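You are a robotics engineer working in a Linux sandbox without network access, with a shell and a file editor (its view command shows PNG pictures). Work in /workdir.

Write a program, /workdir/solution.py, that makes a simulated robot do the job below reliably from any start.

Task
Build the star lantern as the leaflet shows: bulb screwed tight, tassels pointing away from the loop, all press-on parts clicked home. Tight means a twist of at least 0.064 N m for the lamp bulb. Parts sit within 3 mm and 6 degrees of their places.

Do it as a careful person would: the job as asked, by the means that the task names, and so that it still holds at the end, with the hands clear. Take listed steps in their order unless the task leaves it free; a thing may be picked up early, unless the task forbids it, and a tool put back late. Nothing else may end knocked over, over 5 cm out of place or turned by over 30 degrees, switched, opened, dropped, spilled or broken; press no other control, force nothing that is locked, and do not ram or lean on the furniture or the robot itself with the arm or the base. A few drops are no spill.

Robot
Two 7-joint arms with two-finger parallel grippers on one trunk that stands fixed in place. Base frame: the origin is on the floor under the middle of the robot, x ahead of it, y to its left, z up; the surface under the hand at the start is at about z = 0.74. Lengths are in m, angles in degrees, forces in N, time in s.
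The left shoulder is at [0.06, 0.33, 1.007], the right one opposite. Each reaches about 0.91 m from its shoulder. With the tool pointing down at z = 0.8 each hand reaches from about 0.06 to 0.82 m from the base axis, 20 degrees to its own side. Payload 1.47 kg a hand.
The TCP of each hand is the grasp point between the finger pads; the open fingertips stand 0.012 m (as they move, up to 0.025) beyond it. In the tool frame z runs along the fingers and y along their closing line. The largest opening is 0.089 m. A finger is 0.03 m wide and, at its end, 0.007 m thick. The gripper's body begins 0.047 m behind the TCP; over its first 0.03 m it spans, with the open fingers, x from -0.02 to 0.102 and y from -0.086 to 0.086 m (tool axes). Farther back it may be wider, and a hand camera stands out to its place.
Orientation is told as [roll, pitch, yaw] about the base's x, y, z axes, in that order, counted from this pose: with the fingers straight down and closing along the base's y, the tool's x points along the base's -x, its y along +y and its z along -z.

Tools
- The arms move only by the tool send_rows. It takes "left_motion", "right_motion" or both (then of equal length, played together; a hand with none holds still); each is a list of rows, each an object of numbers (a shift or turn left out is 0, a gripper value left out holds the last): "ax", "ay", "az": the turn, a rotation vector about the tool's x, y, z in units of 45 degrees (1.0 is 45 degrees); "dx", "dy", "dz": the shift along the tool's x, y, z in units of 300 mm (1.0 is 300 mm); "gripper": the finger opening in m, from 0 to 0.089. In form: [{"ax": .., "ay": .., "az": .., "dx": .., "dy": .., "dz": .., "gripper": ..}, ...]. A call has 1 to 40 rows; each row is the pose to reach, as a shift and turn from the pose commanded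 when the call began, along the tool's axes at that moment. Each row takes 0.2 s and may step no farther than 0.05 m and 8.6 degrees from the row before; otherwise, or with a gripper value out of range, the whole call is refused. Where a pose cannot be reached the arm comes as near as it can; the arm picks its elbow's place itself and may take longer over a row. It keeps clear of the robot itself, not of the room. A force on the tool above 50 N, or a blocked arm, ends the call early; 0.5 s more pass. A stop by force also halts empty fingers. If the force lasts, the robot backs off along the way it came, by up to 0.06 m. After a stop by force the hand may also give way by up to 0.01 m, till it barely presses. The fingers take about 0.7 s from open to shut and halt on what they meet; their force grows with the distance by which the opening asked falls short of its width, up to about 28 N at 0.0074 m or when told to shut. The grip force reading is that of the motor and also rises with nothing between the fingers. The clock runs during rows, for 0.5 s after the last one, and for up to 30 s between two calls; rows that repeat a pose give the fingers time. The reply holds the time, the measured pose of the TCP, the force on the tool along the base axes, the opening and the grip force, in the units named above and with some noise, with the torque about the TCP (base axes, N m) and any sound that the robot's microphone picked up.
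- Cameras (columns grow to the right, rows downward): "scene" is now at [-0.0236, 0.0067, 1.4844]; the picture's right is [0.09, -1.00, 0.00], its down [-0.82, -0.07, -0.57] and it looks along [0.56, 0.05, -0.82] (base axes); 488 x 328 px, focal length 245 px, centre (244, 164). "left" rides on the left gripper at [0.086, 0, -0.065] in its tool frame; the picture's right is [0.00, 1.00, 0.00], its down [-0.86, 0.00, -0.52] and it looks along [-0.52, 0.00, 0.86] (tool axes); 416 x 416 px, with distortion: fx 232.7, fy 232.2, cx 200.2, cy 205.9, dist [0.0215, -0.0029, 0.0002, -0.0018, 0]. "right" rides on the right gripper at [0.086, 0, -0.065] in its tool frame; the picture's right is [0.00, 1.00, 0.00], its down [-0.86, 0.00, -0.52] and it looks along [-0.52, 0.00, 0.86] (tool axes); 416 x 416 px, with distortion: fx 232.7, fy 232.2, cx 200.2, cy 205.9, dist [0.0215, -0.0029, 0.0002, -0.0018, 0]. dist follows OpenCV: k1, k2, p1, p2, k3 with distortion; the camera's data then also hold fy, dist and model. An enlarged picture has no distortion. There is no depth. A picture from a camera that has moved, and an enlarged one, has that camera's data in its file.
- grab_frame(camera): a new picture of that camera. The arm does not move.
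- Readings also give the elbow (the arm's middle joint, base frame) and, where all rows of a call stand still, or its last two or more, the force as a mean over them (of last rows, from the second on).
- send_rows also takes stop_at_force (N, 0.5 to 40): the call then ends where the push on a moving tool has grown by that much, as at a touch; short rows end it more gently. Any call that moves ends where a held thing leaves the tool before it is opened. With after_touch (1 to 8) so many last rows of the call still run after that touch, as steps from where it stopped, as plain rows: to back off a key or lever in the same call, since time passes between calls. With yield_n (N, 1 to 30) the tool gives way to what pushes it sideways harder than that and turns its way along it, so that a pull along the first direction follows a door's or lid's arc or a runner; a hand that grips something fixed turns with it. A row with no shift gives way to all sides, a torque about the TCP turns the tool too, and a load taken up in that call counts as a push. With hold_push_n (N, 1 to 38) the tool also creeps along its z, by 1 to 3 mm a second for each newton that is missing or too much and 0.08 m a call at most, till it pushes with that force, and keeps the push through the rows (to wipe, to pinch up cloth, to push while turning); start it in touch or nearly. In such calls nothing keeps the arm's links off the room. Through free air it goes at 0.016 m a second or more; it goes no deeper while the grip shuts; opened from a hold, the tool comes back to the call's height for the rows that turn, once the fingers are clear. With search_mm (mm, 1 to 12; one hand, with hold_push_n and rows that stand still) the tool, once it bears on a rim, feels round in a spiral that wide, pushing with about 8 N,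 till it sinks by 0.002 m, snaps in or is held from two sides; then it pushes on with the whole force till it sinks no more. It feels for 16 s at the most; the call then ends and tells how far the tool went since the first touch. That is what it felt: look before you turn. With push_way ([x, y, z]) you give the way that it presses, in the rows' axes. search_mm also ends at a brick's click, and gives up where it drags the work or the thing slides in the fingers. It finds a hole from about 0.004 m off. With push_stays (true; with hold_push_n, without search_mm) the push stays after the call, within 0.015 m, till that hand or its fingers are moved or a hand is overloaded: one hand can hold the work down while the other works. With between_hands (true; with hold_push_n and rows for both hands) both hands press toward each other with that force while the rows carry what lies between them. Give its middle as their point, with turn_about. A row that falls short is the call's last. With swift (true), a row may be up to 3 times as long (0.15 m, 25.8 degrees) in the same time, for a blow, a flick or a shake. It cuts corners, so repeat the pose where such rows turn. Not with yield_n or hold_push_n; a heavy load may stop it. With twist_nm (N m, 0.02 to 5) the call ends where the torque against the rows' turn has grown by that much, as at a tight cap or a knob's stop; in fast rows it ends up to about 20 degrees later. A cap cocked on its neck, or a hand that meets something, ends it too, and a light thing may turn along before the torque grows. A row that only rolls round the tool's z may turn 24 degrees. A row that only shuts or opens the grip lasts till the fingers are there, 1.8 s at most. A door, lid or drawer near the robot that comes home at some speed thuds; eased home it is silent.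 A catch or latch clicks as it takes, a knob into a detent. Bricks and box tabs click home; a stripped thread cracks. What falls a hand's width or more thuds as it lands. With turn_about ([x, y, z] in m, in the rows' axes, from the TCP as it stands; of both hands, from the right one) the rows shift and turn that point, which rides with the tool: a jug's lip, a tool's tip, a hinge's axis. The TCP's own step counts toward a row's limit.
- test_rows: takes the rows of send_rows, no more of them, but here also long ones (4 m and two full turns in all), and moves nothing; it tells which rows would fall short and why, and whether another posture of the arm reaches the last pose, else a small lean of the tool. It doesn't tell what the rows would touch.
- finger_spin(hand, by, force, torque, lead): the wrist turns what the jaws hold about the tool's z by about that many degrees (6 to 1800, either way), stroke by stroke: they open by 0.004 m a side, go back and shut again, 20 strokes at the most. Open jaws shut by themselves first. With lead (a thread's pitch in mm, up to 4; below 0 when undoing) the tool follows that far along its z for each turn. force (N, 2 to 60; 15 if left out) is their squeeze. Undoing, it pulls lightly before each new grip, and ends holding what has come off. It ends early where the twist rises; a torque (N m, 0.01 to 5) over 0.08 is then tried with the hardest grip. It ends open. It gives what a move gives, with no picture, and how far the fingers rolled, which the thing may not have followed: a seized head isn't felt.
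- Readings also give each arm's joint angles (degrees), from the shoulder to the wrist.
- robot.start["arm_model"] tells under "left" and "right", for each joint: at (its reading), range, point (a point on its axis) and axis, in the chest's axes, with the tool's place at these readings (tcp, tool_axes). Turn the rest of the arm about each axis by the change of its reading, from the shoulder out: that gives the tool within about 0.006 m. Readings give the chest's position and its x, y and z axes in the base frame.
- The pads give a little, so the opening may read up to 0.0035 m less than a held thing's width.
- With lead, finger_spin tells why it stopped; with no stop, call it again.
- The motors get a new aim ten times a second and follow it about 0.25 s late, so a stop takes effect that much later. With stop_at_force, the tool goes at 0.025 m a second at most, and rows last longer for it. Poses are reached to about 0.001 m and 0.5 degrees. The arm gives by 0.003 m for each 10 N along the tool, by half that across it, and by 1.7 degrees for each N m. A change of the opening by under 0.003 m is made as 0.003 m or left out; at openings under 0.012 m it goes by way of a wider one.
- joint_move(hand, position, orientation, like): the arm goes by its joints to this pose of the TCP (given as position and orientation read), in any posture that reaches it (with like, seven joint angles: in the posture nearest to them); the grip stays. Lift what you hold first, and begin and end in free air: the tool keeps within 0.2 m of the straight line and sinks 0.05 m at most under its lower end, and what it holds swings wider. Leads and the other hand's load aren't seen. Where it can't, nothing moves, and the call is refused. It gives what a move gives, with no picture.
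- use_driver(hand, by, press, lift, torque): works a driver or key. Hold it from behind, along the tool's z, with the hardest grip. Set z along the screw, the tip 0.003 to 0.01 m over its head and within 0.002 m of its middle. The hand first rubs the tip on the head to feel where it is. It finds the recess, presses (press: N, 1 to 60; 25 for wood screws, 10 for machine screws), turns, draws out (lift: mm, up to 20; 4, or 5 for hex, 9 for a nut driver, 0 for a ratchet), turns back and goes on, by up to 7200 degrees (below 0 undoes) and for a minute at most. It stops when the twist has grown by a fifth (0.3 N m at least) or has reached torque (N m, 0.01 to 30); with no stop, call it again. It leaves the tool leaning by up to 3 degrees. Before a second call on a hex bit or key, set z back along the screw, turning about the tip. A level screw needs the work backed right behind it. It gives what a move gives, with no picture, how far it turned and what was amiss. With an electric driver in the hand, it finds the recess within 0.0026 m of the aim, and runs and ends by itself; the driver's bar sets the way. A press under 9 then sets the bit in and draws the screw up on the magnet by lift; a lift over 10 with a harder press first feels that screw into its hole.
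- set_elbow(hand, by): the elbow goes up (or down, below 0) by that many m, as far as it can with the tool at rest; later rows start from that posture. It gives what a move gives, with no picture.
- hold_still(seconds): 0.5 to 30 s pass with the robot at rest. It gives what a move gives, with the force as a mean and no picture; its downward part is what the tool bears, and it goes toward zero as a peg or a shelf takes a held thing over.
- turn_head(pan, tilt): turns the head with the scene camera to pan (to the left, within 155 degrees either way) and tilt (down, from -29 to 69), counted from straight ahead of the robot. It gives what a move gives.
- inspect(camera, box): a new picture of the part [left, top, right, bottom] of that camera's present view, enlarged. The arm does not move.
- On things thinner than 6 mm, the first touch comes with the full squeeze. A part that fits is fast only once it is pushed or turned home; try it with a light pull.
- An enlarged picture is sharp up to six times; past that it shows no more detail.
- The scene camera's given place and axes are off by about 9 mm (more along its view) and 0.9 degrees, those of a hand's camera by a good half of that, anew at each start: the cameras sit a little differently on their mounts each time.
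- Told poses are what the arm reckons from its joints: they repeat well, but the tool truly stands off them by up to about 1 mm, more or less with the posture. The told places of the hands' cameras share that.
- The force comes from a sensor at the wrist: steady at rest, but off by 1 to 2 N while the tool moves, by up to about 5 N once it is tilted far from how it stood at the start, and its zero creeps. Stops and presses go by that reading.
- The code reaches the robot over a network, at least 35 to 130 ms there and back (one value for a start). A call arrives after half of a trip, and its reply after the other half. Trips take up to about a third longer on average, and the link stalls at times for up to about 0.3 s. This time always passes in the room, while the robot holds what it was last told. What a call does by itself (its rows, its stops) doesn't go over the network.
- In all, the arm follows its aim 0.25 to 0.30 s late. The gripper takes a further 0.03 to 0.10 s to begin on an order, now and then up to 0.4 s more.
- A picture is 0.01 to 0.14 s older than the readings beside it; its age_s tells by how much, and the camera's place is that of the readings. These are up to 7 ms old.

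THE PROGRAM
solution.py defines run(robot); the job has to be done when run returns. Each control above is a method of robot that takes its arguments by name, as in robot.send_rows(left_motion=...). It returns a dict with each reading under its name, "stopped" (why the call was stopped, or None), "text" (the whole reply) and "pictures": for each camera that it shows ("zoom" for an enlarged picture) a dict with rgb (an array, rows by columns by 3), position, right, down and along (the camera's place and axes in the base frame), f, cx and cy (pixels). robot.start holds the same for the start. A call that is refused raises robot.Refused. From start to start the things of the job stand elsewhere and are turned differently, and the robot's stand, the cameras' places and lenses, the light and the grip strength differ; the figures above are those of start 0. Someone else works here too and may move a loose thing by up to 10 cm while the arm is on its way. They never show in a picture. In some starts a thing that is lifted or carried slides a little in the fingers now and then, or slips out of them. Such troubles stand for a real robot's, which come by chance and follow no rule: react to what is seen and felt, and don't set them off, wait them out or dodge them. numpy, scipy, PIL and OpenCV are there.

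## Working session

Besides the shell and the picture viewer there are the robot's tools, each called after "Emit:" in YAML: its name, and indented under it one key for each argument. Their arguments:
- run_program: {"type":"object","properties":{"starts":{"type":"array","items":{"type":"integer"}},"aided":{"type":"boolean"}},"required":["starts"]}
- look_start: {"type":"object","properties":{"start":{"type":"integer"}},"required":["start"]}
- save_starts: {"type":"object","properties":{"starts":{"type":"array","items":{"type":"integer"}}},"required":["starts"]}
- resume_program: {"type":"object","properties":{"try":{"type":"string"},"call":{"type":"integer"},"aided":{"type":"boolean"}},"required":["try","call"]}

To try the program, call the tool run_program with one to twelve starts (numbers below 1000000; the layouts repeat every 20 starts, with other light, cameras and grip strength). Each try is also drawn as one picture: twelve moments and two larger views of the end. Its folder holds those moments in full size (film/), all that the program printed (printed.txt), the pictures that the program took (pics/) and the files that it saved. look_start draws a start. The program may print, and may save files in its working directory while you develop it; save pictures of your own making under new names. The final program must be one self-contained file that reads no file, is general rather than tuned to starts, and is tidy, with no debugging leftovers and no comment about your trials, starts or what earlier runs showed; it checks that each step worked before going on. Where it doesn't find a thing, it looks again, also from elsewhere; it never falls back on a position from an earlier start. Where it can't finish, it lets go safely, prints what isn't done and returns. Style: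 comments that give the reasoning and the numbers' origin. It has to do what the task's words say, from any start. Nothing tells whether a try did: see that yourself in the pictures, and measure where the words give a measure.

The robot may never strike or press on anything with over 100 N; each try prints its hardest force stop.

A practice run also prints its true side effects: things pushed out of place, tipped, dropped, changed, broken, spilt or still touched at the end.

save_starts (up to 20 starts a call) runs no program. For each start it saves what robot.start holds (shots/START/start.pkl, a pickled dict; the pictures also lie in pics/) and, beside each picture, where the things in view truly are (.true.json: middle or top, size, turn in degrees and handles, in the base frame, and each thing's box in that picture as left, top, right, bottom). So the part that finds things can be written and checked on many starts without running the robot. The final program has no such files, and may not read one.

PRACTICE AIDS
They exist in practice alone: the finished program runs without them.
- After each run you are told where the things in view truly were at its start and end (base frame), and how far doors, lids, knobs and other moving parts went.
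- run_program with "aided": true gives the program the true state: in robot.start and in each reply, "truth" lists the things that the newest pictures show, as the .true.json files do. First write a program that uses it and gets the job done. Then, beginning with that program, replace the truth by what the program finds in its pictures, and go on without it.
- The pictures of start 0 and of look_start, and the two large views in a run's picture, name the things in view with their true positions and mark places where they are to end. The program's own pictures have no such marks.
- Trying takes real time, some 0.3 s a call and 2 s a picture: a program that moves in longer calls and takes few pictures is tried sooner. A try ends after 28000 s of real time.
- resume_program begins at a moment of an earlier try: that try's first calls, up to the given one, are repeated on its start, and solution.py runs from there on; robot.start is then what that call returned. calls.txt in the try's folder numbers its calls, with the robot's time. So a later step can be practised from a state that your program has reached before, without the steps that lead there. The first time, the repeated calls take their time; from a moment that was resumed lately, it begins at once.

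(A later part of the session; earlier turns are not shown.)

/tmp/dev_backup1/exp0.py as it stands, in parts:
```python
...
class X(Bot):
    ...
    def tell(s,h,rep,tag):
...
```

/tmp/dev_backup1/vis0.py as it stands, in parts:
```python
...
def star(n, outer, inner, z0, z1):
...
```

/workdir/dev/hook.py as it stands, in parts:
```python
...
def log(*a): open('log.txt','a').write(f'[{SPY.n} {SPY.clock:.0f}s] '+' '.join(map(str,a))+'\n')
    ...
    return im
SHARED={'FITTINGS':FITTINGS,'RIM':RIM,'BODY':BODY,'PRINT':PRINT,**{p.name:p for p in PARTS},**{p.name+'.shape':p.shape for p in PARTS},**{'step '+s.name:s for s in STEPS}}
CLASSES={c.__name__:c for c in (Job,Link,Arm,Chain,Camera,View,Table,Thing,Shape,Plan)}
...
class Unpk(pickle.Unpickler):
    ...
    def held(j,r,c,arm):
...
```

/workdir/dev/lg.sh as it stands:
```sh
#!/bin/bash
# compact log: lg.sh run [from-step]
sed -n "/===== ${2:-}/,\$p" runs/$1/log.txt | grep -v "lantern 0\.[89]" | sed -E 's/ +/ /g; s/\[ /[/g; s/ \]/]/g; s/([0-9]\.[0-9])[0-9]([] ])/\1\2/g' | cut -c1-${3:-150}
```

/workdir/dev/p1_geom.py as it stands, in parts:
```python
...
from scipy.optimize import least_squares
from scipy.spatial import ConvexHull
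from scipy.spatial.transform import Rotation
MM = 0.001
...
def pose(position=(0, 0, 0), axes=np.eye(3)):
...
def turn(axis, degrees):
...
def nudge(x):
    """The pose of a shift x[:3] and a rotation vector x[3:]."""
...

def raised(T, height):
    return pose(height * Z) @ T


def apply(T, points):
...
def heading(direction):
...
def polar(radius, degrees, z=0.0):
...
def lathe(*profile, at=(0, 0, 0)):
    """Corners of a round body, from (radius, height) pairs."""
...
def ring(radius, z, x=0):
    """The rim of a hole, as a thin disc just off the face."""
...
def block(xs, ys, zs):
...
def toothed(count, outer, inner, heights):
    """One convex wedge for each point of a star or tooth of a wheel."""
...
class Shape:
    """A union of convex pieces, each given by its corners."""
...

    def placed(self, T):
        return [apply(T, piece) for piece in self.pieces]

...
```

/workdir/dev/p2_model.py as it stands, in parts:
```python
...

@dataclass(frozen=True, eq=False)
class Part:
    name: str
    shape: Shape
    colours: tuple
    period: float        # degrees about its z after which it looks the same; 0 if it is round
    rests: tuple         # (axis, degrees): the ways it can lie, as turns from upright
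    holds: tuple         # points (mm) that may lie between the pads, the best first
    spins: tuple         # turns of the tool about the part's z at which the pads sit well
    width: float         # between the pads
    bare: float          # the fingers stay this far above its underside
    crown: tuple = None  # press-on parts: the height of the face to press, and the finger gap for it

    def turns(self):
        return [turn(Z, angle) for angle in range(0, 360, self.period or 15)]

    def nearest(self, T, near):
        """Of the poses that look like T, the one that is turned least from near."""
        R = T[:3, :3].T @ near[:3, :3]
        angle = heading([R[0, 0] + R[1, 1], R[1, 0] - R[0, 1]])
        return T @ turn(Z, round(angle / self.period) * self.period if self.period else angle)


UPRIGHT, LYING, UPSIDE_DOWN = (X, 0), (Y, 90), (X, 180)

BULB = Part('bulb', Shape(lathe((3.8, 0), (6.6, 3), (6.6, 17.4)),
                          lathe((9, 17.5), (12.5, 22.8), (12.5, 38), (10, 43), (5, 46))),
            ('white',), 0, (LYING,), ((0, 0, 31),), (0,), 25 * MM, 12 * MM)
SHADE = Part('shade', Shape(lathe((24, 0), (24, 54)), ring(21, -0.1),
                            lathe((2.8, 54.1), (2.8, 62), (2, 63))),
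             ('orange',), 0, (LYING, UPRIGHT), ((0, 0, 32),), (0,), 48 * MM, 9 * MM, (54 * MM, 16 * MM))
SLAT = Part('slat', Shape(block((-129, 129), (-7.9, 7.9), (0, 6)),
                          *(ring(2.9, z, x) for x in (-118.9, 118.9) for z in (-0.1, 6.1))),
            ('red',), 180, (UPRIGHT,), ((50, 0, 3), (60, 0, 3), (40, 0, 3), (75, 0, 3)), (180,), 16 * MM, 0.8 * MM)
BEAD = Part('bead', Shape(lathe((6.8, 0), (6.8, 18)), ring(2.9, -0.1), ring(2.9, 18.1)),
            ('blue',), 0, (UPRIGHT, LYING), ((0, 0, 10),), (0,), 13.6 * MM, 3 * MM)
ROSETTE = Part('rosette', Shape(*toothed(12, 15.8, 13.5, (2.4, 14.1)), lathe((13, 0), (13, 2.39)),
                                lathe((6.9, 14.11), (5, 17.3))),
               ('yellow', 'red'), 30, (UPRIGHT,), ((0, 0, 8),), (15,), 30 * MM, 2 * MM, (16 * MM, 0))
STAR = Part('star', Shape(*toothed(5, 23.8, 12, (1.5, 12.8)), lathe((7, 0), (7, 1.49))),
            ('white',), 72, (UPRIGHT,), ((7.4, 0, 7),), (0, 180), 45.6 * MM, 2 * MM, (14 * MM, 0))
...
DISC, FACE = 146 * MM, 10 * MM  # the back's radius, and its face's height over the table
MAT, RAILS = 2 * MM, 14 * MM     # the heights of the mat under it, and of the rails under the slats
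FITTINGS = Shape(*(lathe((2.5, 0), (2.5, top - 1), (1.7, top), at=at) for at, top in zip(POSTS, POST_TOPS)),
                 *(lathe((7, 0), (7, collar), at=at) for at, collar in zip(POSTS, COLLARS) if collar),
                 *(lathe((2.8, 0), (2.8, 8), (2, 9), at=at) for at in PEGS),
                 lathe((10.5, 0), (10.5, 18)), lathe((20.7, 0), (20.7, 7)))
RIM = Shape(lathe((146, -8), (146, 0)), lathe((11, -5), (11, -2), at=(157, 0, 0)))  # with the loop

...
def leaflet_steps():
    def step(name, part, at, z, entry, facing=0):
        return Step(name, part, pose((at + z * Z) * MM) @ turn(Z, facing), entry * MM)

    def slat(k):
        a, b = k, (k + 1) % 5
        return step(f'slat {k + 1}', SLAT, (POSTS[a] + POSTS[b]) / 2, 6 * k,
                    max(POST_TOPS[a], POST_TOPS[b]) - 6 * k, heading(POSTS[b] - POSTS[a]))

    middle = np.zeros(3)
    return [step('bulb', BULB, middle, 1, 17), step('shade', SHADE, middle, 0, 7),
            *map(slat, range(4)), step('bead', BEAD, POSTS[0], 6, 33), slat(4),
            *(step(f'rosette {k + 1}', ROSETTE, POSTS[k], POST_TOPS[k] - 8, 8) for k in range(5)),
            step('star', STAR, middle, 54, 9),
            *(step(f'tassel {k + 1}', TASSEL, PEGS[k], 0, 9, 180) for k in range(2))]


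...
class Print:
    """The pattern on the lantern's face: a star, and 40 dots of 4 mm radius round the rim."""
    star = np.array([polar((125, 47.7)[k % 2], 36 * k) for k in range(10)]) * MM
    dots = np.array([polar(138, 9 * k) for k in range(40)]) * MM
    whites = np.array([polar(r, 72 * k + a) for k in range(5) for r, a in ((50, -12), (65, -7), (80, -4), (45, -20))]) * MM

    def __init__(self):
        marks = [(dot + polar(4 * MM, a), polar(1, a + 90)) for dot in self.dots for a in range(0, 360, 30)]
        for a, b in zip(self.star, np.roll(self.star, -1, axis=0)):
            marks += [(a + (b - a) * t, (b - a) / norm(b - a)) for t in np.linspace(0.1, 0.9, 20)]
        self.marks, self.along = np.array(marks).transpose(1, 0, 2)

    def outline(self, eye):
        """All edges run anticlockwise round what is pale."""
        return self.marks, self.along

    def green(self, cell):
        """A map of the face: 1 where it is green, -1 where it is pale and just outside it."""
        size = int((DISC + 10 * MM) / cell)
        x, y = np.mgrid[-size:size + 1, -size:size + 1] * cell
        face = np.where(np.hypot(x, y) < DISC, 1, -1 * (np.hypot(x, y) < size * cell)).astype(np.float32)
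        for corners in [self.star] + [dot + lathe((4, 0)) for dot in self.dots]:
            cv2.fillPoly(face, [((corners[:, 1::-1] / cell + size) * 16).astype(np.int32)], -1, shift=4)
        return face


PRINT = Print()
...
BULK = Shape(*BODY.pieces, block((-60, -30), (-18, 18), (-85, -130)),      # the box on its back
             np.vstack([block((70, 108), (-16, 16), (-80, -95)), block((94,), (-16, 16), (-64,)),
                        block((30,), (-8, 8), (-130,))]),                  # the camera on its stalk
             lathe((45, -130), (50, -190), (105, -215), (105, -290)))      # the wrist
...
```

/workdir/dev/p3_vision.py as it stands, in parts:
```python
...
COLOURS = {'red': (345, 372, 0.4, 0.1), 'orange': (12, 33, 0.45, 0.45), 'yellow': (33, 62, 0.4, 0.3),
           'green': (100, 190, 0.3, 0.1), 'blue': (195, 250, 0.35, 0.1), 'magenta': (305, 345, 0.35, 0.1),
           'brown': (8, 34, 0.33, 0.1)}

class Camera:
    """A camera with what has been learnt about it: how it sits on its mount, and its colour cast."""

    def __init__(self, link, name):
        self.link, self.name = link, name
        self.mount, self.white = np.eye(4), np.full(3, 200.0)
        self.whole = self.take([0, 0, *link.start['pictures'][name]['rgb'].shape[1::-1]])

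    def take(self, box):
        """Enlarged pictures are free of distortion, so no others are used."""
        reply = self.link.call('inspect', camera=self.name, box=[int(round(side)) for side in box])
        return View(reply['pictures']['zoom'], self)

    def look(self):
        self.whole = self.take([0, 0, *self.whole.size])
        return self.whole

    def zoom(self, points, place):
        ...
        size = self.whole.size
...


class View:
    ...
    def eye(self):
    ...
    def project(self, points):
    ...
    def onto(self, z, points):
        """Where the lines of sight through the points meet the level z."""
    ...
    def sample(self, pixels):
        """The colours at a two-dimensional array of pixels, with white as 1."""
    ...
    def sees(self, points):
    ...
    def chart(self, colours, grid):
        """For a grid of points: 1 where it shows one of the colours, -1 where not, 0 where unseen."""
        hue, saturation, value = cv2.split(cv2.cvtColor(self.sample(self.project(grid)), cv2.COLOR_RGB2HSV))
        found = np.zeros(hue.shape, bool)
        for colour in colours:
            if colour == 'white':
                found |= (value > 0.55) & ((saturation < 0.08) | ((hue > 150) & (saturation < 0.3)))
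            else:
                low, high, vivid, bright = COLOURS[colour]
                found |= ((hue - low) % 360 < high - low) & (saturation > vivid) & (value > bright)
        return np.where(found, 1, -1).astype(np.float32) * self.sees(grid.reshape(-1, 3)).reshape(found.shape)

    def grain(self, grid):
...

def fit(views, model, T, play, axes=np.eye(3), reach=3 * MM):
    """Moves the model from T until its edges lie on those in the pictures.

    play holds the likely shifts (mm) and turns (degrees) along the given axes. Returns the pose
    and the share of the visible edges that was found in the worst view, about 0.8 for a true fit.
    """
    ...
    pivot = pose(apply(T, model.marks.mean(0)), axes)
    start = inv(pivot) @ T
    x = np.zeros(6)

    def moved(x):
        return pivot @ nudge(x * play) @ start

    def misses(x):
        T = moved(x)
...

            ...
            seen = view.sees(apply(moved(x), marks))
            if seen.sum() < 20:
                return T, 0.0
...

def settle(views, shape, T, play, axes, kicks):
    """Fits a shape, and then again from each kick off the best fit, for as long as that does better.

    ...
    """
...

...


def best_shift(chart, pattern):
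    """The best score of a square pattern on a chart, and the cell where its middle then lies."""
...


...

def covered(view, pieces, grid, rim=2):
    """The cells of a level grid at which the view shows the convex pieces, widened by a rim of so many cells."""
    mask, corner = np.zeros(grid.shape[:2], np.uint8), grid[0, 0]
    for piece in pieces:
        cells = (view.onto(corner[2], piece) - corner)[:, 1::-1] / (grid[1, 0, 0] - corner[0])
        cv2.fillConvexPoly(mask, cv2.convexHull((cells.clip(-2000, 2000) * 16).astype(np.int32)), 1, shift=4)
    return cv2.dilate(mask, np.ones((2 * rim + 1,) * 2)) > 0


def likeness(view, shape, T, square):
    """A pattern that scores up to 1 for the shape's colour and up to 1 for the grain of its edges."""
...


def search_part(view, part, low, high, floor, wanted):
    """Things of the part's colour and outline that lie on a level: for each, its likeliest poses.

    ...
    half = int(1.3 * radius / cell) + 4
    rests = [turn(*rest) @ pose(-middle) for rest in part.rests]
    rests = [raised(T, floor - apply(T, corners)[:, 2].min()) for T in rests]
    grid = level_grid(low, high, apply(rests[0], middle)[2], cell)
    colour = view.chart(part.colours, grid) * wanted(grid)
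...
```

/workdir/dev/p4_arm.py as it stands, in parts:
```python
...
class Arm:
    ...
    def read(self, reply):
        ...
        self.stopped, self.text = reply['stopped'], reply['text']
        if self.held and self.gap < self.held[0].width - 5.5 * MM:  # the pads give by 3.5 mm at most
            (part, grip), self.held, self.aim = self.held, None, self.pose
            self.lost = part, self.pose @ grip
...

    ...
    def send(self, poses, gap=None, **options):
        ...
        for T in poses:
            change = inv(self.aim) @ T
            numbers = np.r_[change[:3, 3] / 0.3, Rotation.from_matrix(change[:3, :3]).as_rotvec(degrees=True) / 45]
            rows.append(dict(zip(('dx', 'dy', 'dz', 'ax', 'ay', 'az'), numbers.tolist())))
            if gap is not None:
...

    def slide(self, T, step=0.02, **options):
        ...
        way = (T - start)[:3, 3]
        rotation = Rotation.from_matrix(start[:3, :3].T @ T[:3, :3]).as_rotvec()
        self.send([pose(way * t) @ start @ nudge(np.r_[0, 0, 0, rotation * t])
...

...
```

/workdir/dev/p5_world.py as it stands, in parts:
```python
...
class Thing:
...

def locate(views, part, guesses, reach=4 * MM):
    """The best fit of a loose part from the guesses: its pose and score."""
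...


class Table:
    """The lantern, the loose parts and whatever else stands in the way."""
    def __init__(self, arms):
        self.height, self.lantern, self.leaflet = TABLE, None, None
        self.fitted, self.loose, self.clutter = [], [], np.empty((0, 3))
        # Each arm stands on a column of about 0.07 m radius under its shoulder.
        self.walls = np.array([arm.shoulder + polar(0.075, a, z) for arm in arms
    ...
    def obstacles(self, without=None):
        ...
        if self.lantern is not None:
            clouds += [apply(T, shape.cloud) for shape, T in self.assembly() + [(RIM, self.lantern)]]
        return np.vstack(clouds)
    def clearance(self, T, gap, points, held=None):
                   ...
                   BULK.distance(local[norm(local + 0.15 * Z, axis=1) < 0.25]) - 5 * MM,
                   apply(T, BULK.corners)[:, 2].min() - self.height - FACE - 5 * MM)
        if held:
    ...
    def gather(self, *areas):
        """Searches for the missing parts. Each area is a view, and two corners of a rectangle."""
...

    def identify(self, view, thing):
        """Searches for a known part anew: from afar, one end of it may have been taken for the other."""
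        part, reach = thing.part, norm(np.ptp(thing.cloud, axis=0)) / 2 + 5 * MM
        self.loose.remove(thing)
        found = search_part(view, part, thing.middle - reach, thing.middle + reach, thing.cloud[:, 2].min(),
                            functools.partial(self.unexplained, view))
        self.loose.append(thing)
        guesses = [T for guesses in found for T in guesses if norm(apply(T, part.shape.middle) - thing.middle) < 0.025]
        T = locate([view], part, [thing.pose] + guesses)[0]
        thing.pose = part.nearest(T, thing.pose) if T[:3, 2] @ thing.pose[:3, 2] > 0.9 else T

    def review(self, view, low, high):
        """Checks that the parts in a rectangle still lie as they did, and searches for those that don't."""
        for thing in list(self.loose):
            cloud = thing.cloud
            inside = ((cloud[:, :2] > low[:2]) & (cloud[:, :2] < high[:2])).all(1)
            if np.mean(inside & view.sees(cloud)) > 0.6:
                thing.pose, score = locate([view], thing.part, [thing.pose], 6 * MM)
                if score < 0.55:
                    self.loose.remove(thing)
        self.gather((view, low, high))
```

View /workdir/pics/m.png

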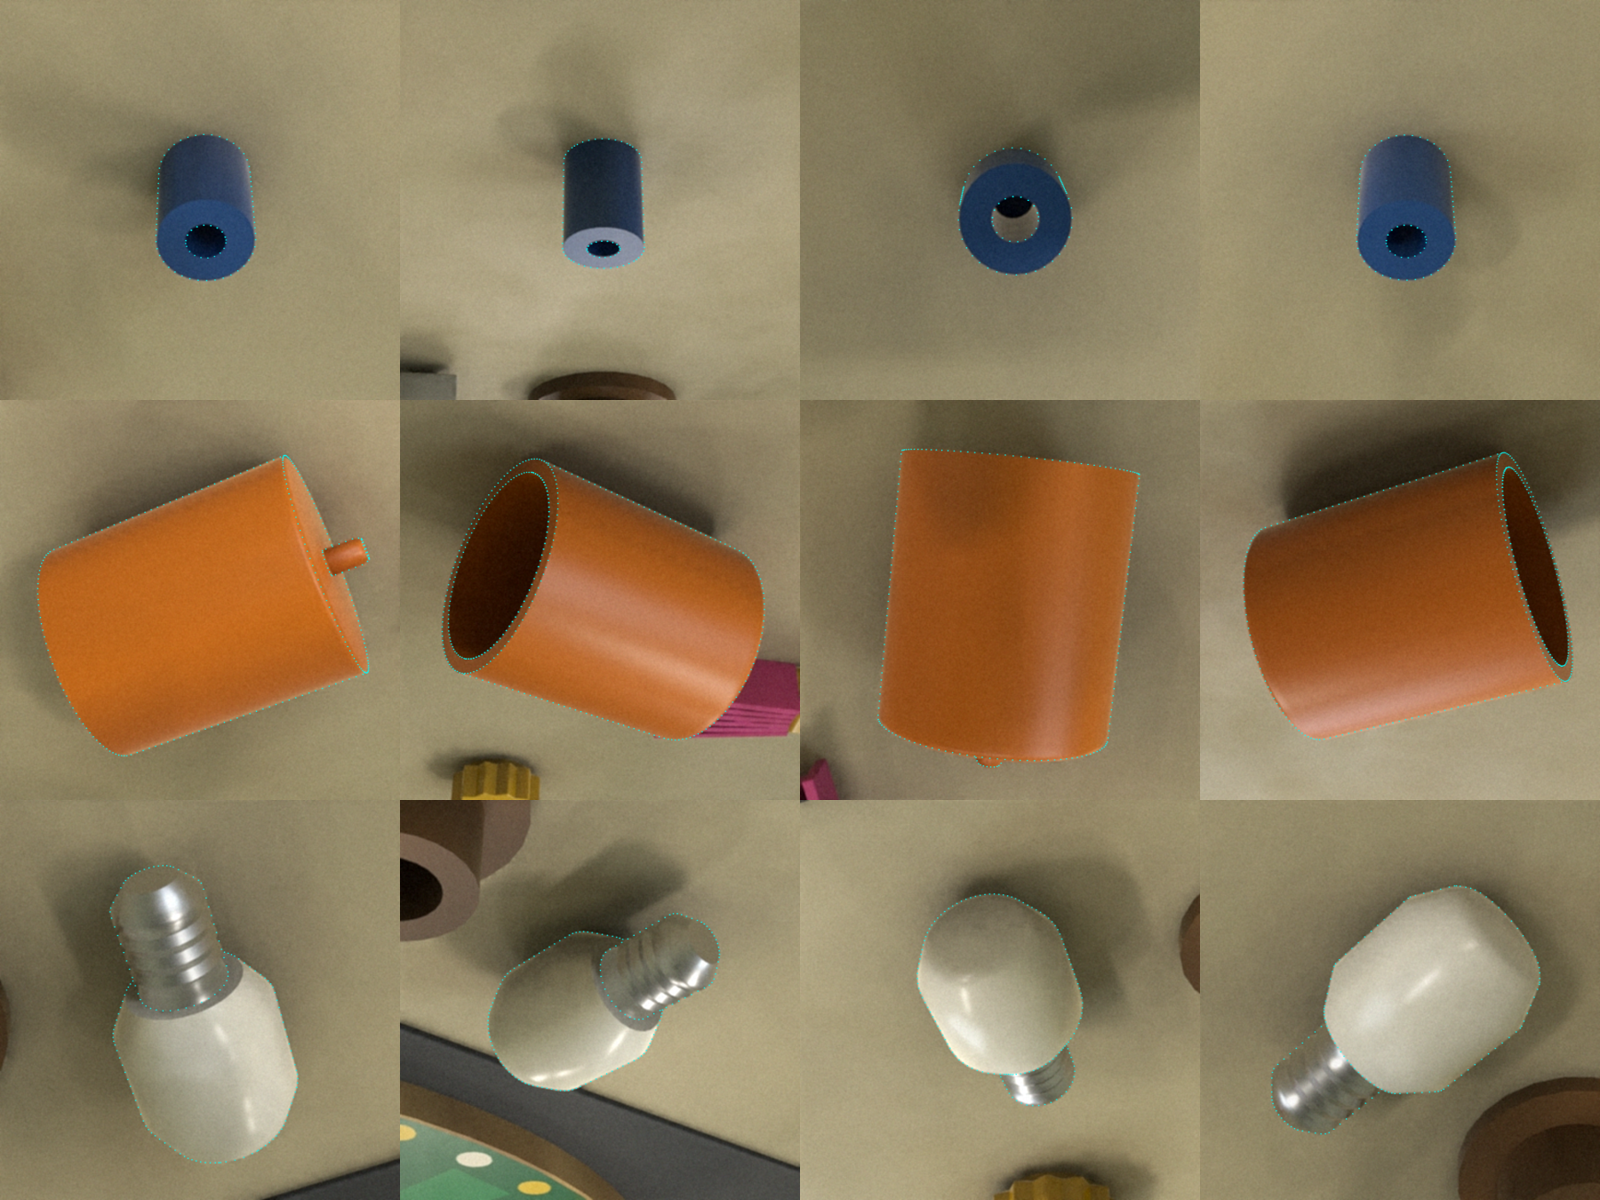

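```bash
cd /workdir
python - <<'E'
s=open('dev/p2_model.py').read()
a=s.index("@dataclass(frozen=True, eq=False)\nclass Part:"); b=s.index("PARTS = ")
s=s[:a]+'''@dataclass(frozen=True, eq=False)
class Hold:
    """Where the pads may lie on a part. They close along the frame's y, and the tool may lean about it."""
    frame: np.ndarray
    width: float
    cost: float


def holds(width, z, xs=(0,), spins=(0,), roll=0):
    return tuple(Hold(pose(np.array([x, 0, z]) * MM) @ turn(X, roll) @ turn(Z, spin), width * MM, 0.3 * rank)
                 for rank, x in enumerate(xs) for spin in spins)


def tipped(axis, *angles):
    return tuple((axis, angle) for angle in angles)


@dataclass(frozen=True, eq=False)
class Part:
    name: str
    shape: Shape
    colours: tuple
    period: float         # degrees about its z after which it looks the same; 0 if it is round
    rests: tuple          # (axis, degrees) from upright: the ways it lies when it is laid out
    lays: tuple           # the ways in which it may be let go: it stays so, or falls upright
    holds: tuple          # those with which it can be fitted
    bare: float           # the fingers then stay this far above its underside
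    turners: tuple = ()   # holds that only serve to turn it over
    crown: tuple = None   # press-on parts: the height of the face to press, and the finger gap for it

    def turns(self):
        return [turn(Z, angle) for angle in range(0, 360, self.period or 15)]

    def nearest(self, T, near):
        """Of the poses that look like T, the one that is turned least from near."""
        R = T[:3, :3].T @ near[:3, :3]
        angle = heading([R[0, 0] + R[1, 1], R[1, 0] - R[0, 1]])
        return T @ turn(Z, round(angle / self.period) * self.period if self.period else angle)

    def flipped(self, T):
        return T @ pose(self.shape.middle) @ turn(X, 180) @ pose(-self.shape.middle)

    def lying(self, T, floor):
        """The turn of T, with the part's middle over the origin and its lowest corner on the floor."""
        T = pose(axes=T[:3, :3]) @ pose(-self.shape.middle)
        return raised(T, floor - apply(T, self.shape.corners)[:, 2].min())


UPRIGHT, LYING = tipped(Y, 0), tipped(Y, 90)
HOLE = Shape(ring(2.9, -0.1))  # in the underside of a rosette, the star and a tassel

BULB = Part('bulb', Shape(lathe((4, 0), (6.75, 3.1), (6.75, 17.5)),
                          lathe((9.1, 17.6), (12.5, 23), (12.5, 38), (9.5, 44), (4, 46))),
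            ('white',), 0, LYING, tipped(Y, 90, -90), holds(25, 31), 12 * MM)
SHADE = Part('shade', Shape(lathe((24.05, 0), (24.05, 54.2)), ring(21, -0.1), lathe((2.8, 54.3), (2.8, 62), (2.2, 63))),
             ('orange',), 0, LYING + UPRIGHT, tipped(Y, 0, 90, -90), holds(48, 32), 9 * MM, crown=(54 * MM, 16 * MM))
SLAT = Part('slat', Shape(block((-129, 129), (-7.9, 7.9), (0, 6)),
                          *(ring(2.9, z, x) for x in (-118.9, 118.9) for z in (-0.1, 6.1))),
            ('red',), 180, UPRIGHT, tipped(X, 0, 50, -50), holds(16, 3, (50, 60, 40, 75, 20), (180,)), 0.8 * MM,
            turners=holds(6, 3, (20, 0, 40), (0, 180), roll=90))
BEAD = Part('bead', Shape(lathe((7, 0), (7, 18)), ring(2.9, -0.1), ring(2.9, 18.1)),
            ('blue',), 0, UPRIGHT + LYING, tipped(Y, 0, 90, -90), holds(13.6, 10), 3 * MM)
ROSETTE = Part('rosette', Shape(*(apply(turn(Z, 15), tooth) for tooth in toothed(12, 15.8, 13.5, (2.4, 14.1))),
                                lathe((13, 0), (13, 2.39)), lathe((6.9, 14.11), (5, 17.3))),
               ('yellow', 'red'), 30, UPRIGHT, tipped(Y, 0, 25, -25, 90, -90), holds(30, 8), 2 * MM, crown=(16 * MM, 0))
STAR = Part('star', Shape(*toothed(5, 23.8, 12, (1.5, 12.8)), lathe((7, 0), (7, 1.49))),
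            ('white',), 72, UPRIGHT, tipped(Y, 0, 25, -25, -90), holds(45.6, 7, (7.4,), (0, 180)), 2 * MM, crown=(14 * MM, 0))
TASSEL = Part('tassel', Shape(lathe((8.9, 0), (8.9, 12.5), (8.4, 13)), block((8, 21), (-3.9, 3.9), (1, 7.5)),
                              block((21.1, 31.2), (-7.2, 7.2), (-5.8, 9.3)),
                              *(apply(pose(np.array([30, 2.73 * k, 0]) * MM) @ turn(Z, 3.15 * k),
                                      block((0, length), (-1.25, 1.25), (-5.8, 10)))
                                for k, length in zip(np.arange(-2.5, 3), (43, 40) * 3))),
              ('yellow', 'magenta'), 360, UPRIGHT, tipped(X, 0, 20, -20, 90, -90), holds(18, 7, spins=(0, 180)), 2 * MM,
              turners=holds(82, 4, (32,), (90, 270)), crown=(13 * MM, 0))
'''+s[b:]
s=s.replace("POST_TOPS[k] - 8, 8)","POST_TOPS[k] - 8, 8, 15)")
s=s.replace("RIM = Shape(lathe((146, -8), (146, 0)), lathe((11, -5), (11, -2), at=(157, 0, 0)))  # with the loop",
"BACK = Shape(*(lathe((radius, -8), (radius, 0)) for radius in range(146, 30, -16)),  # in rings, to mark its face too\n             lathe((11, -5), (11, -2), at=(157, 0, 0)))                              # the loop")
s=s.replace('''    whites = np.array([polar(r, 72 * k + a) for k in range(5) for r, a in ((50, -12), (65, -7), (80, -4), (45, -20))]) * MM
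''','''    whites = np.array([polar(r, 72 * k + a) for k in range(5) for r, a in ((50, -12), (65, -7), (80, -4), (45, -20))]) * MM
''')
s=s.replace('''    def green(self, cell):''','''    def patches(self, colours):
        """The convex patches that have one of the colours: each point of the star is half yellow, half white."""
        halves = [np.array([0 * X, self.star[k], self.star[k - 9]]) for k in range(10)]
        dots = [dot + lathe((4, 0)) for dot in self.dots]
        return [patch for k, patch in enumerate(halves + dots) if ('yellow', 'white')[k % 2] in colours]

    def green(self, cell):''')
open('dev/p2_model.py','w').write(s)

s=open('dev/p3_vision.py').read()
s=s.replace('''        hue, saturation, value = cv2.split(cv2.cvtColor(self.sample(self.project(grid)), cv2.COLOR_RGB2HSV))
        found = np.zeros(hue.shape, bool)
        for colour in colours:
            if colour == 'white':
                found |= (value > 0.55) & ((saturation < 0.08) | ((hue > 150) & (saturation < 0.3)))
            else:
                low, high, vivid, bright = COLOURS[colour]
                found |= ((hue - low) % 360 < high - low) & (saturation > vivid) & (value > bright)
        return np.where(found, 1, -1).astype(np.float32) * self.sees(grid.reshape(-1, 3)).reshape(found.shape)
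''','''        found = coloured(self.sample(self.project(grid)), colours)
        return np.where(found, 1, -1).astype(np.float32) * self.sees(grid.reshape(-1, 3)).reshape(found.shape)

    def mask(self, pieces):
        """The pixels that show any of the convex pieces."""
        return painted(self.size[::-1], map(self.project, pieces), 1)
''')
s=s.replace('''class Camera:''','''def coloured(image, colours):
    hue, saturation, value = cv2.split(cv2.cvtColor(image.astype(np.float32), cv2.COLOR_RGB2HSV))
    found = np.zeros(hue.shape, bool)
    for colour in colours:
        if colour == 'white':
            found |= (value > 0.55) & ((saturation < 0.08) | ((hue > 150) & (saturation < 0.3)))
        else:
            low, high, vivid, bright = COLOURS[colour]
            found |= ((hue - low) % 360 < high - low) & (saturation > vivid) & (value > bright)
    return found


def painted(size, polygons, rim):
    """A mask of convex polygons, widened by a rim of so many cells."""
    mask = np.zeros(size, np.uint8)
    for corners in polygons:
        cv2.fillConvexPoly(mask, cv2.convexHull((corners.clip(-2000, 2000) * 16).astype(np.int32)), 1, shift=4)
    return cv2.dilate(mask, np.ones((2 * rim + 1,) * 2)) > 0


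class Camera:''')
a=s.index("def covered("); b=s.index("def likeness(")
s=s[:a]+'''def covered(view, pieces, grid, rim=2):
    """The cells of a level grid at which the view shows the convex pieces."""
    corner, cell = grid[0, 0], grid[1, 0, 0] - grid[0, 0, 0]
    return painted(grid.shape[:2], [(view.onto(corner[2], piece) - corner)[:, 1::-1] / cell for piece in pieces], rim)


'''+s[b:]
s=s.replace('''    rests = [turn(*rest) @ pose(-middle) for rest in part.rests]
    rests = [raised(T, floor - apply(T, corners)[:, 2].min()) for T in rests]
''','''    rests = [part.lying(turn(*rest), floor) for rest in part.rests]
''')
s=s.replace("def fit(views, model, T, play, axes=np.eye(3), reach=3 * MM):","def fit(views, model, T, play, axes=np.eye(3), reach=3 * MM, start=None):")
s=s.replace('''    """Moves the model from T until its edges lie on those in the pictures.

    play holds the likely shifts (mm) and turns (degrees) along the given axes. Returns the pose
''','''    """Moves the model from T, or from start, until its edges lie on those in the pictures.

    play holds the likely shifts (mm) and turns (degrees) from T along the axes. Returns the pose
''')
s=s.replace('''    start = inv(pivot) @ T
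    x = np.zeros(6)

    def moved(x):
        return pivot @ nudge(x * play) @ start
''','''    local = inv(pivot) @ T
    x = np.zeros(6) if start is None else motion(inv(pivot) @ start @ inv(local)) / play

    def moved(x):
        return pivot @ nudge(x * play) @ local
''')
a=s.index("def settle("); b=s.index("def best_shift(")
s=s[:a]+'''def settle(views, shape, T, play, good):
    """Fits a shape, and then again from kicks off the best fit until it is good or gets no better.

    The kicks, along and about the shape's own axes, get a fit out of a rut such as a slat's long
    edges in place but not its ends.
    """
    def attempt(T):
        for reach in (4 * MM, 1.5 * MM):
            T, score = fit(views, shape, T, play, T[:3, :3], reach)
        return T, score

    steps = np.r_[[2.5 * MM] * 3, np.minimum(3 * MM / shape.radii, 0.25)]
    counts = np.r_[2 + np.ptp(shape.corners, axis=0) // 0.06, 2, 2, 2] * (np.array(play) >= 1)
    kicks = [pose(shape.middle) @ nudge(side * k * step) @ pose(-shape.middle)
             for step, count in zip(np.diag(steps), counts) for k in np.arange(count) + 1 for side in (1, -1)]
    best, start = attempt(T), None
    while best is not start and best[1] < good:
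        start = best
        for kick in kicks:
            result = attempt(start[0] @ kick)
            if result[1] > best[1] + 0.03:
                best = result
    return best


'''+s[b:]
s+='''

def search_space(views, charts, shape, low, high):
    """The few poses, of all there are in a box, in which a shape best covers the 1s of each view's chart.

    Poses drawn at random climb by ever smaller random steps.
    """
    def merit(points):
        pixels = [view.project(points).round().astype(int).clip(0, view.size - 1) for view in views]
        return sum(chart[at[..., 1], at[..., 0]] for chart, at in zip(charts, pixels)) / len(views)

    def rated(places, axes):
        return merit(places[..., None, :] + probes @ np.swapaxes(axes, -1, -2)).mean(-1)

    random = np.random.default_rng(0)
    probes = random.choice(shape.cloud, 60) - shape.middle
    probes -= np.sign(probes) * np.minimum(np.abs(probes), MM)  # just inside the edges
    spots = np.mgrid[tuple(slice(a, b, 4 * MM) for a, b in zip(low, high))].reshape(3, -1).T
    spots = spots[merit(spots) > 0.45]
    if not len(spots):
        return []
    places, axes = random.choice(spots, 20000), Rotation.random(20000, random).as_matrix()
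    kept = np.argsort(-rated(places, axes))[:300]
    places, axes, rows = places[kept], axes[kept], np.arange(300)
    for scale in np.geomspace(1, 0.12, 16):
        steps = random.normal(size=(16, 300, 6)) * scale * np.r_[np.ptp(probes, axis=0) / 12 + MM, 4 * MM / shape.radii]
        steps[0] = 0
        places = places + (axes @ steps[..., :3, None])[..., 0]
        axes = axes @ Rotation.from_rotvec(steps[..., 3:].reshape(-1, 3)).as_matrix().reshape(16, 300, 3, 3)
        best = rated(places, axes).argmax(0)
        places, axes = places[best, rows], axes[best, rows]
    merits, found = rated(places, axes), []
    for k in np.argsort(-merits):
        T = pose(places[k], axes[k]) @ pose(-shape.middle)
        cloud = apply(T, shape.cloud)
        if merits[k] > max(0.25, merits.max() - 0.15) and len(found) < 4 and all(
                KDTree(apply(U, shape.cloud)).query(cloud)[0].mean() > 2.5 * MM for U in found):
            found.append(T)
    return found
'''
open('dev/p3_vision.py','w').write(s)

s=open('dev/p1_geom.py').read()
s=s.replace("import ConvexHull","import ConvexHull, KDTree")
s=s.replace('''def raised(''','''def motion(T):
    """The shift and the rotation vector of a pose."""
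    return np.r_[T[:3, 3], Rotation.from_matrix(T[:3, :3]).as_rotvec()]


def raised(''')
s=s.replace('''
    def placed(self, T):''','''        spread = ((self.cloud - self.middle) ** 2).mean(0)
        self.radii = np.sqrt(spread.sum() - spread)  # about its three axes

    def placed(self, T):''')
open('dev/p1_geom.py','w').write(s)

s=open('dev/p4_arm.py').read()
s=s.replace('''        if self.held and self.gap < self.held[0].width - 5.5 * MM:  # the pads give by 3.5 mm at most
''','''        if self.held and (self.gap < 2 * MM or 'left the tool' in (self.stopped or '')):
''')
s=s.replace('''            change = inv(self.aim) @ T
            numbers = np.r_[change[:3, 3] / 0.3, Rotation.from_matrix(change[:3, :3]).as_rotvec(degrees=True) / 45]
''','''            numbers = motion(inv(self.aim) @ T) / np.repeat([0.3, np.pi / 4], 3)
''')
s=s.replace("rotation = Rotation.from_matrix(start[:3, :3].T @ T[:3, :3]).as_rotvec()","rotation = motion(inv(start) @ T)[3:]")
open('dev/p4_arm.py','w').write(s)

s=open('dev/p5_world.py').read()
a=s.index("def locate("); b=s.index("class Table:")
s=s[:a]+'''def right_way_up(views, part, T):
    """T, or T upside down: a rosette or the star looks much the same both ways, but for its hole."""
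    def hole_seen(T):
        facing = [view for view in views if apply(inv(T), view.eye)[2] > 0.3 * norm(view.eye - T[:3, 3])]
        return max((fit([view], HOLE, T, (1, 1, 0.1, 0.1, 0.1, 0.1), T[:3, :3], 1.5 * MM, least=8)[1] for view in facing),
                   default=0.5)

    if part in (SLAT, BEAD):  # these are the same both ways
        return T if T[2, 2] > -0.1 else part.flipped(T)
    return max(T, part.flipped(T), key=hole_seen) if part in (ROSETTE, STAR) else T


def locate(views, part, guesses, reach=4 * MM):
    """The best fit of a loose part from the guesses: its pose and score."""
    if part is not SLAT:
        return max((fit(views, part.shape, T, (3, 3, 1.5, 1.5, 1.5, 6), reach=reach) for T in guesses),
                   key=lambda result: result[1])
    # A slat may lie aslant or on its edge; where a view cannot tell, it is more likely to lie flat.
    middle, best = pose(SLAT.shape.middle), (guesses[0], 0)
    for roll, T in itertools.product((0, 90, 45, -45), guesses):
        T = T @ middle @ turn(X, roll - np.degrees(np.arctan2(T[2, 1], T[2, 2]))) @ inv(middle)
        result = settle(views, SLAT.shape, T, (4, 4, 4, 6 if roll % 90 else 0.1, 2, 0.9), 0.82)
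        best = max(best, result, key=lambda result: result[1] + 0.04 * (result[0][2, 2] > 0.99))
        if best[1] > 0.7:
            break
    return right_way_up(views, SLAT, best[0]), best[1]


'''+s[b:]
s=s.replace("(RIM, self.lantern)","(BACK, self.lantern)")
s=s.replace("apply(T, BULK.corners)[:, 2].min() - self.height - FACE - 5 * MM)","apply(T, BULK.corners)[:, 2].min() - self.height - MAT - 5 * MM)")
s=s.replace("self.fitted, self.loose, self.clutter = [], [], np.empty((0, 3))","self.fitted, self.loose, self.clutter = [], [], np.empty((0, 3))\n        self.laid_out = []  # the parts as they lay at first: places where a part may be put down")
a=s.index("    def identify(")
s=s[:a]+'''    def identify(self, view, thing):
        """Searches for a known part anew: from afar, one end of it may have been taken for the other."""
        part, reach = thing.part, norm(np.ptp(thing.cloud, axis=0)) / 2 + 5 * MM
        self.loose.remove(thing)
        found = search_part(view, part, thing.middle - reach, thing.middle + reach, thing.cloud[:, 2].min(),
                            functools.partial(self.unexplained, view))
        self.loose.append(thing)
        guesses = [T for guesses in found for T in guesses if norm(apply(T, part.shape.middle) - thing.middle) < 0.025]
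        T = right_way_up([view], part, locate([view], part, [thing.pose] + guesses)[0])
        thing.pose = part.nearest(T, thing.pose) if T[:3, 2] @ thing.pose[:3, 2] > 0.9 else T

    def review(self, view, low, high):
        """Checks that the parts in a rectangle still lie as they did, and searches for those that don't."""
        for thing in list(self.loose):
            cloud = thing.cloud
            inside = ((cloud[:, :2] > low[:2]) & (cloud[:, :2] < high[:2])).all(1)
            if np.mean(inside & view.sees(cloud)) > 0.6:
                thing.pose, score = locate([view], thing.part, [thing.pose], 6 * MM)
                if score < 0.5:
                    self.loose.remove(thing)
        self.gather((view, low, high))

    def evidence(self, view, part):
        """For each pixel: 1 where a part that is not known yet shows, -1 where none does, 0 where one can't tell."""
        known = [Thing(step.part, self.lantern @ step.seat) for step in self.fitted] + self.loose
        alike = [self.leaflet] + FITTINGS.placed(self.lantern)
        alike += [apply(self.lantern, patch) for patch in PRINT.patches(part.colours)]
        hiding = [piece for shape, T in view.blockers for piece in shape.placed(T)]
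        for thing in known:
            (alike if set(thing.part.colours) & set(part.colours) else hiding).extend(thing.part.shape.placed(thing.pose))
        chart = np.where(coloured(view.raw / view.camera.white, part.colours), 1, view.mask(hiding) - 1.0) * ~view.mask(alike)
        return np.pad(chart[1:-1, 1:-1], 1)

    def find_fallen(self, part, views, spot):
        """Searches several views for a part that may lie anyhow, on the lantern too."""
        low, high = np.r_[spot[:2] - 0.18, self.height + 2 * MM], np.r_[spot[:2] + 0.18, self.height + 0.09]
        guesses = search_space(views, [self.evidence(view, part) for view in views], part.shape, low, high)
        if part in (BULB, SHADE, TASSEL):
            guesses += [part.flipped(T) for T in guesses]
        fits = [fit(views, part.shape, T, (3, 3, 3, 10, 10, 10), reach=4 * MM) for T in guesses]
        for T, _ in sorted(fits, key=lambda result: -result[1])[:2]:
            T, score = settle(views, part.shape, T, (3, 3, 3, 8, 8, 8), 0.75)
            thing = Thing(part, right_way_up(views, part, T))
            if score > 0.45 and thing.cloud[:, 2].min() > self.height - 5 * MM:
                self.loose.append(thing)
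                return

    def in_place(self, step, T):
        """Whether a part at T is on its posts, peg or socket, with nothing left to do but press or screw it."""
        seat = self.lantern @ step.seat
        ends = np.array([[-0.119, 0, 0], [0.119, 0, 0]]) if step.part is SLAT else np.zeros((1, 3))
        off = step.part.nearest(inv(seat) @ T, np.eye(4))
        shifts = apply(off, ends) - ends
        highest = 3 * MM if step.part in (SLAT, BEAD) else step.entry - 2 * MM
        return bool(norm(shifts[:, :2], axis=1).max() < 2.5 * MM and -3 * MM < shifts[:, 2].min() and shifts[:, 2].max() < highest
                    and off[2, 2] > np.cos(np.radians(10)) and abs(heading(off[:, 0])) < 4.5)
'''
open('dev/p5_world.py','w').write(s)
s=open('dev/p3_vision.py').read()
s=s.replace("reach=3 * MM, start=None):","reach=3 * MM, start=None, least=20):").replace("if seen.sum() < 20:","if seen.sum() < least:")
open('dev/p3_vision.py','w').write(s)
E
sed -i "s/'RIM':RIM/'BACK':BACK,'HOLE':HOLE/" dev/hook.py; grep -n "def \|^class " dev/p6_job.py
```

```text
7:class Plan:
16:def grown(points, margin):
20:def deepened(part, hold, lying):
25:    def depth(x):
33:class Job:
34:    def __init__(self, robot):
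43:    def headroom(self, arm, T, points):
48:    def way_is_clear(self, arm, postures, points):
68:    def travel(self, arm, T, joints):
91:    def choose(self, arm, options, start=None):
103:    def visit(self, arm, poses):
111:    def park(self, arm):
118:    def use(self, arm):
121:    def facing(self, arm, target, distance, yaw, tilt=0):
128:    def scene_view(self, low, high):
132:    def calibrate(self, arm):
157:        def lantern(x):
160:        def misses(x):
171:    def prepare(self):
192:    def survey(self):
201:    def find(self, part, near=None):
223:    def see_lantern(self, view):
235:    def room_cost(self, T, gap, points):
239:    def hover(self, T, step):
243:    def seatings(self, step, grip, points):
251:    def plan(self, arm, thing, step):
282:    def best_plan(self, step):
298:    def approach(self, step):
319:    def take(self, step):
346:    def put_back(self, arm):
361:    def measure_held(self, arm):
378:    def take_aim(self, arm, step):
395:    def go_over(self, arm, step):
401:    def insert(self, arm, step):
420:    def place(self, arm, step):
428:    def check(self, arm, step):
438:    def press(self, arm, step):
460:    def screw(self, step):
489:    def fit_part(self, step):
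502:    def recover(self):
514:    def build(self):
529:def run(robot):
```

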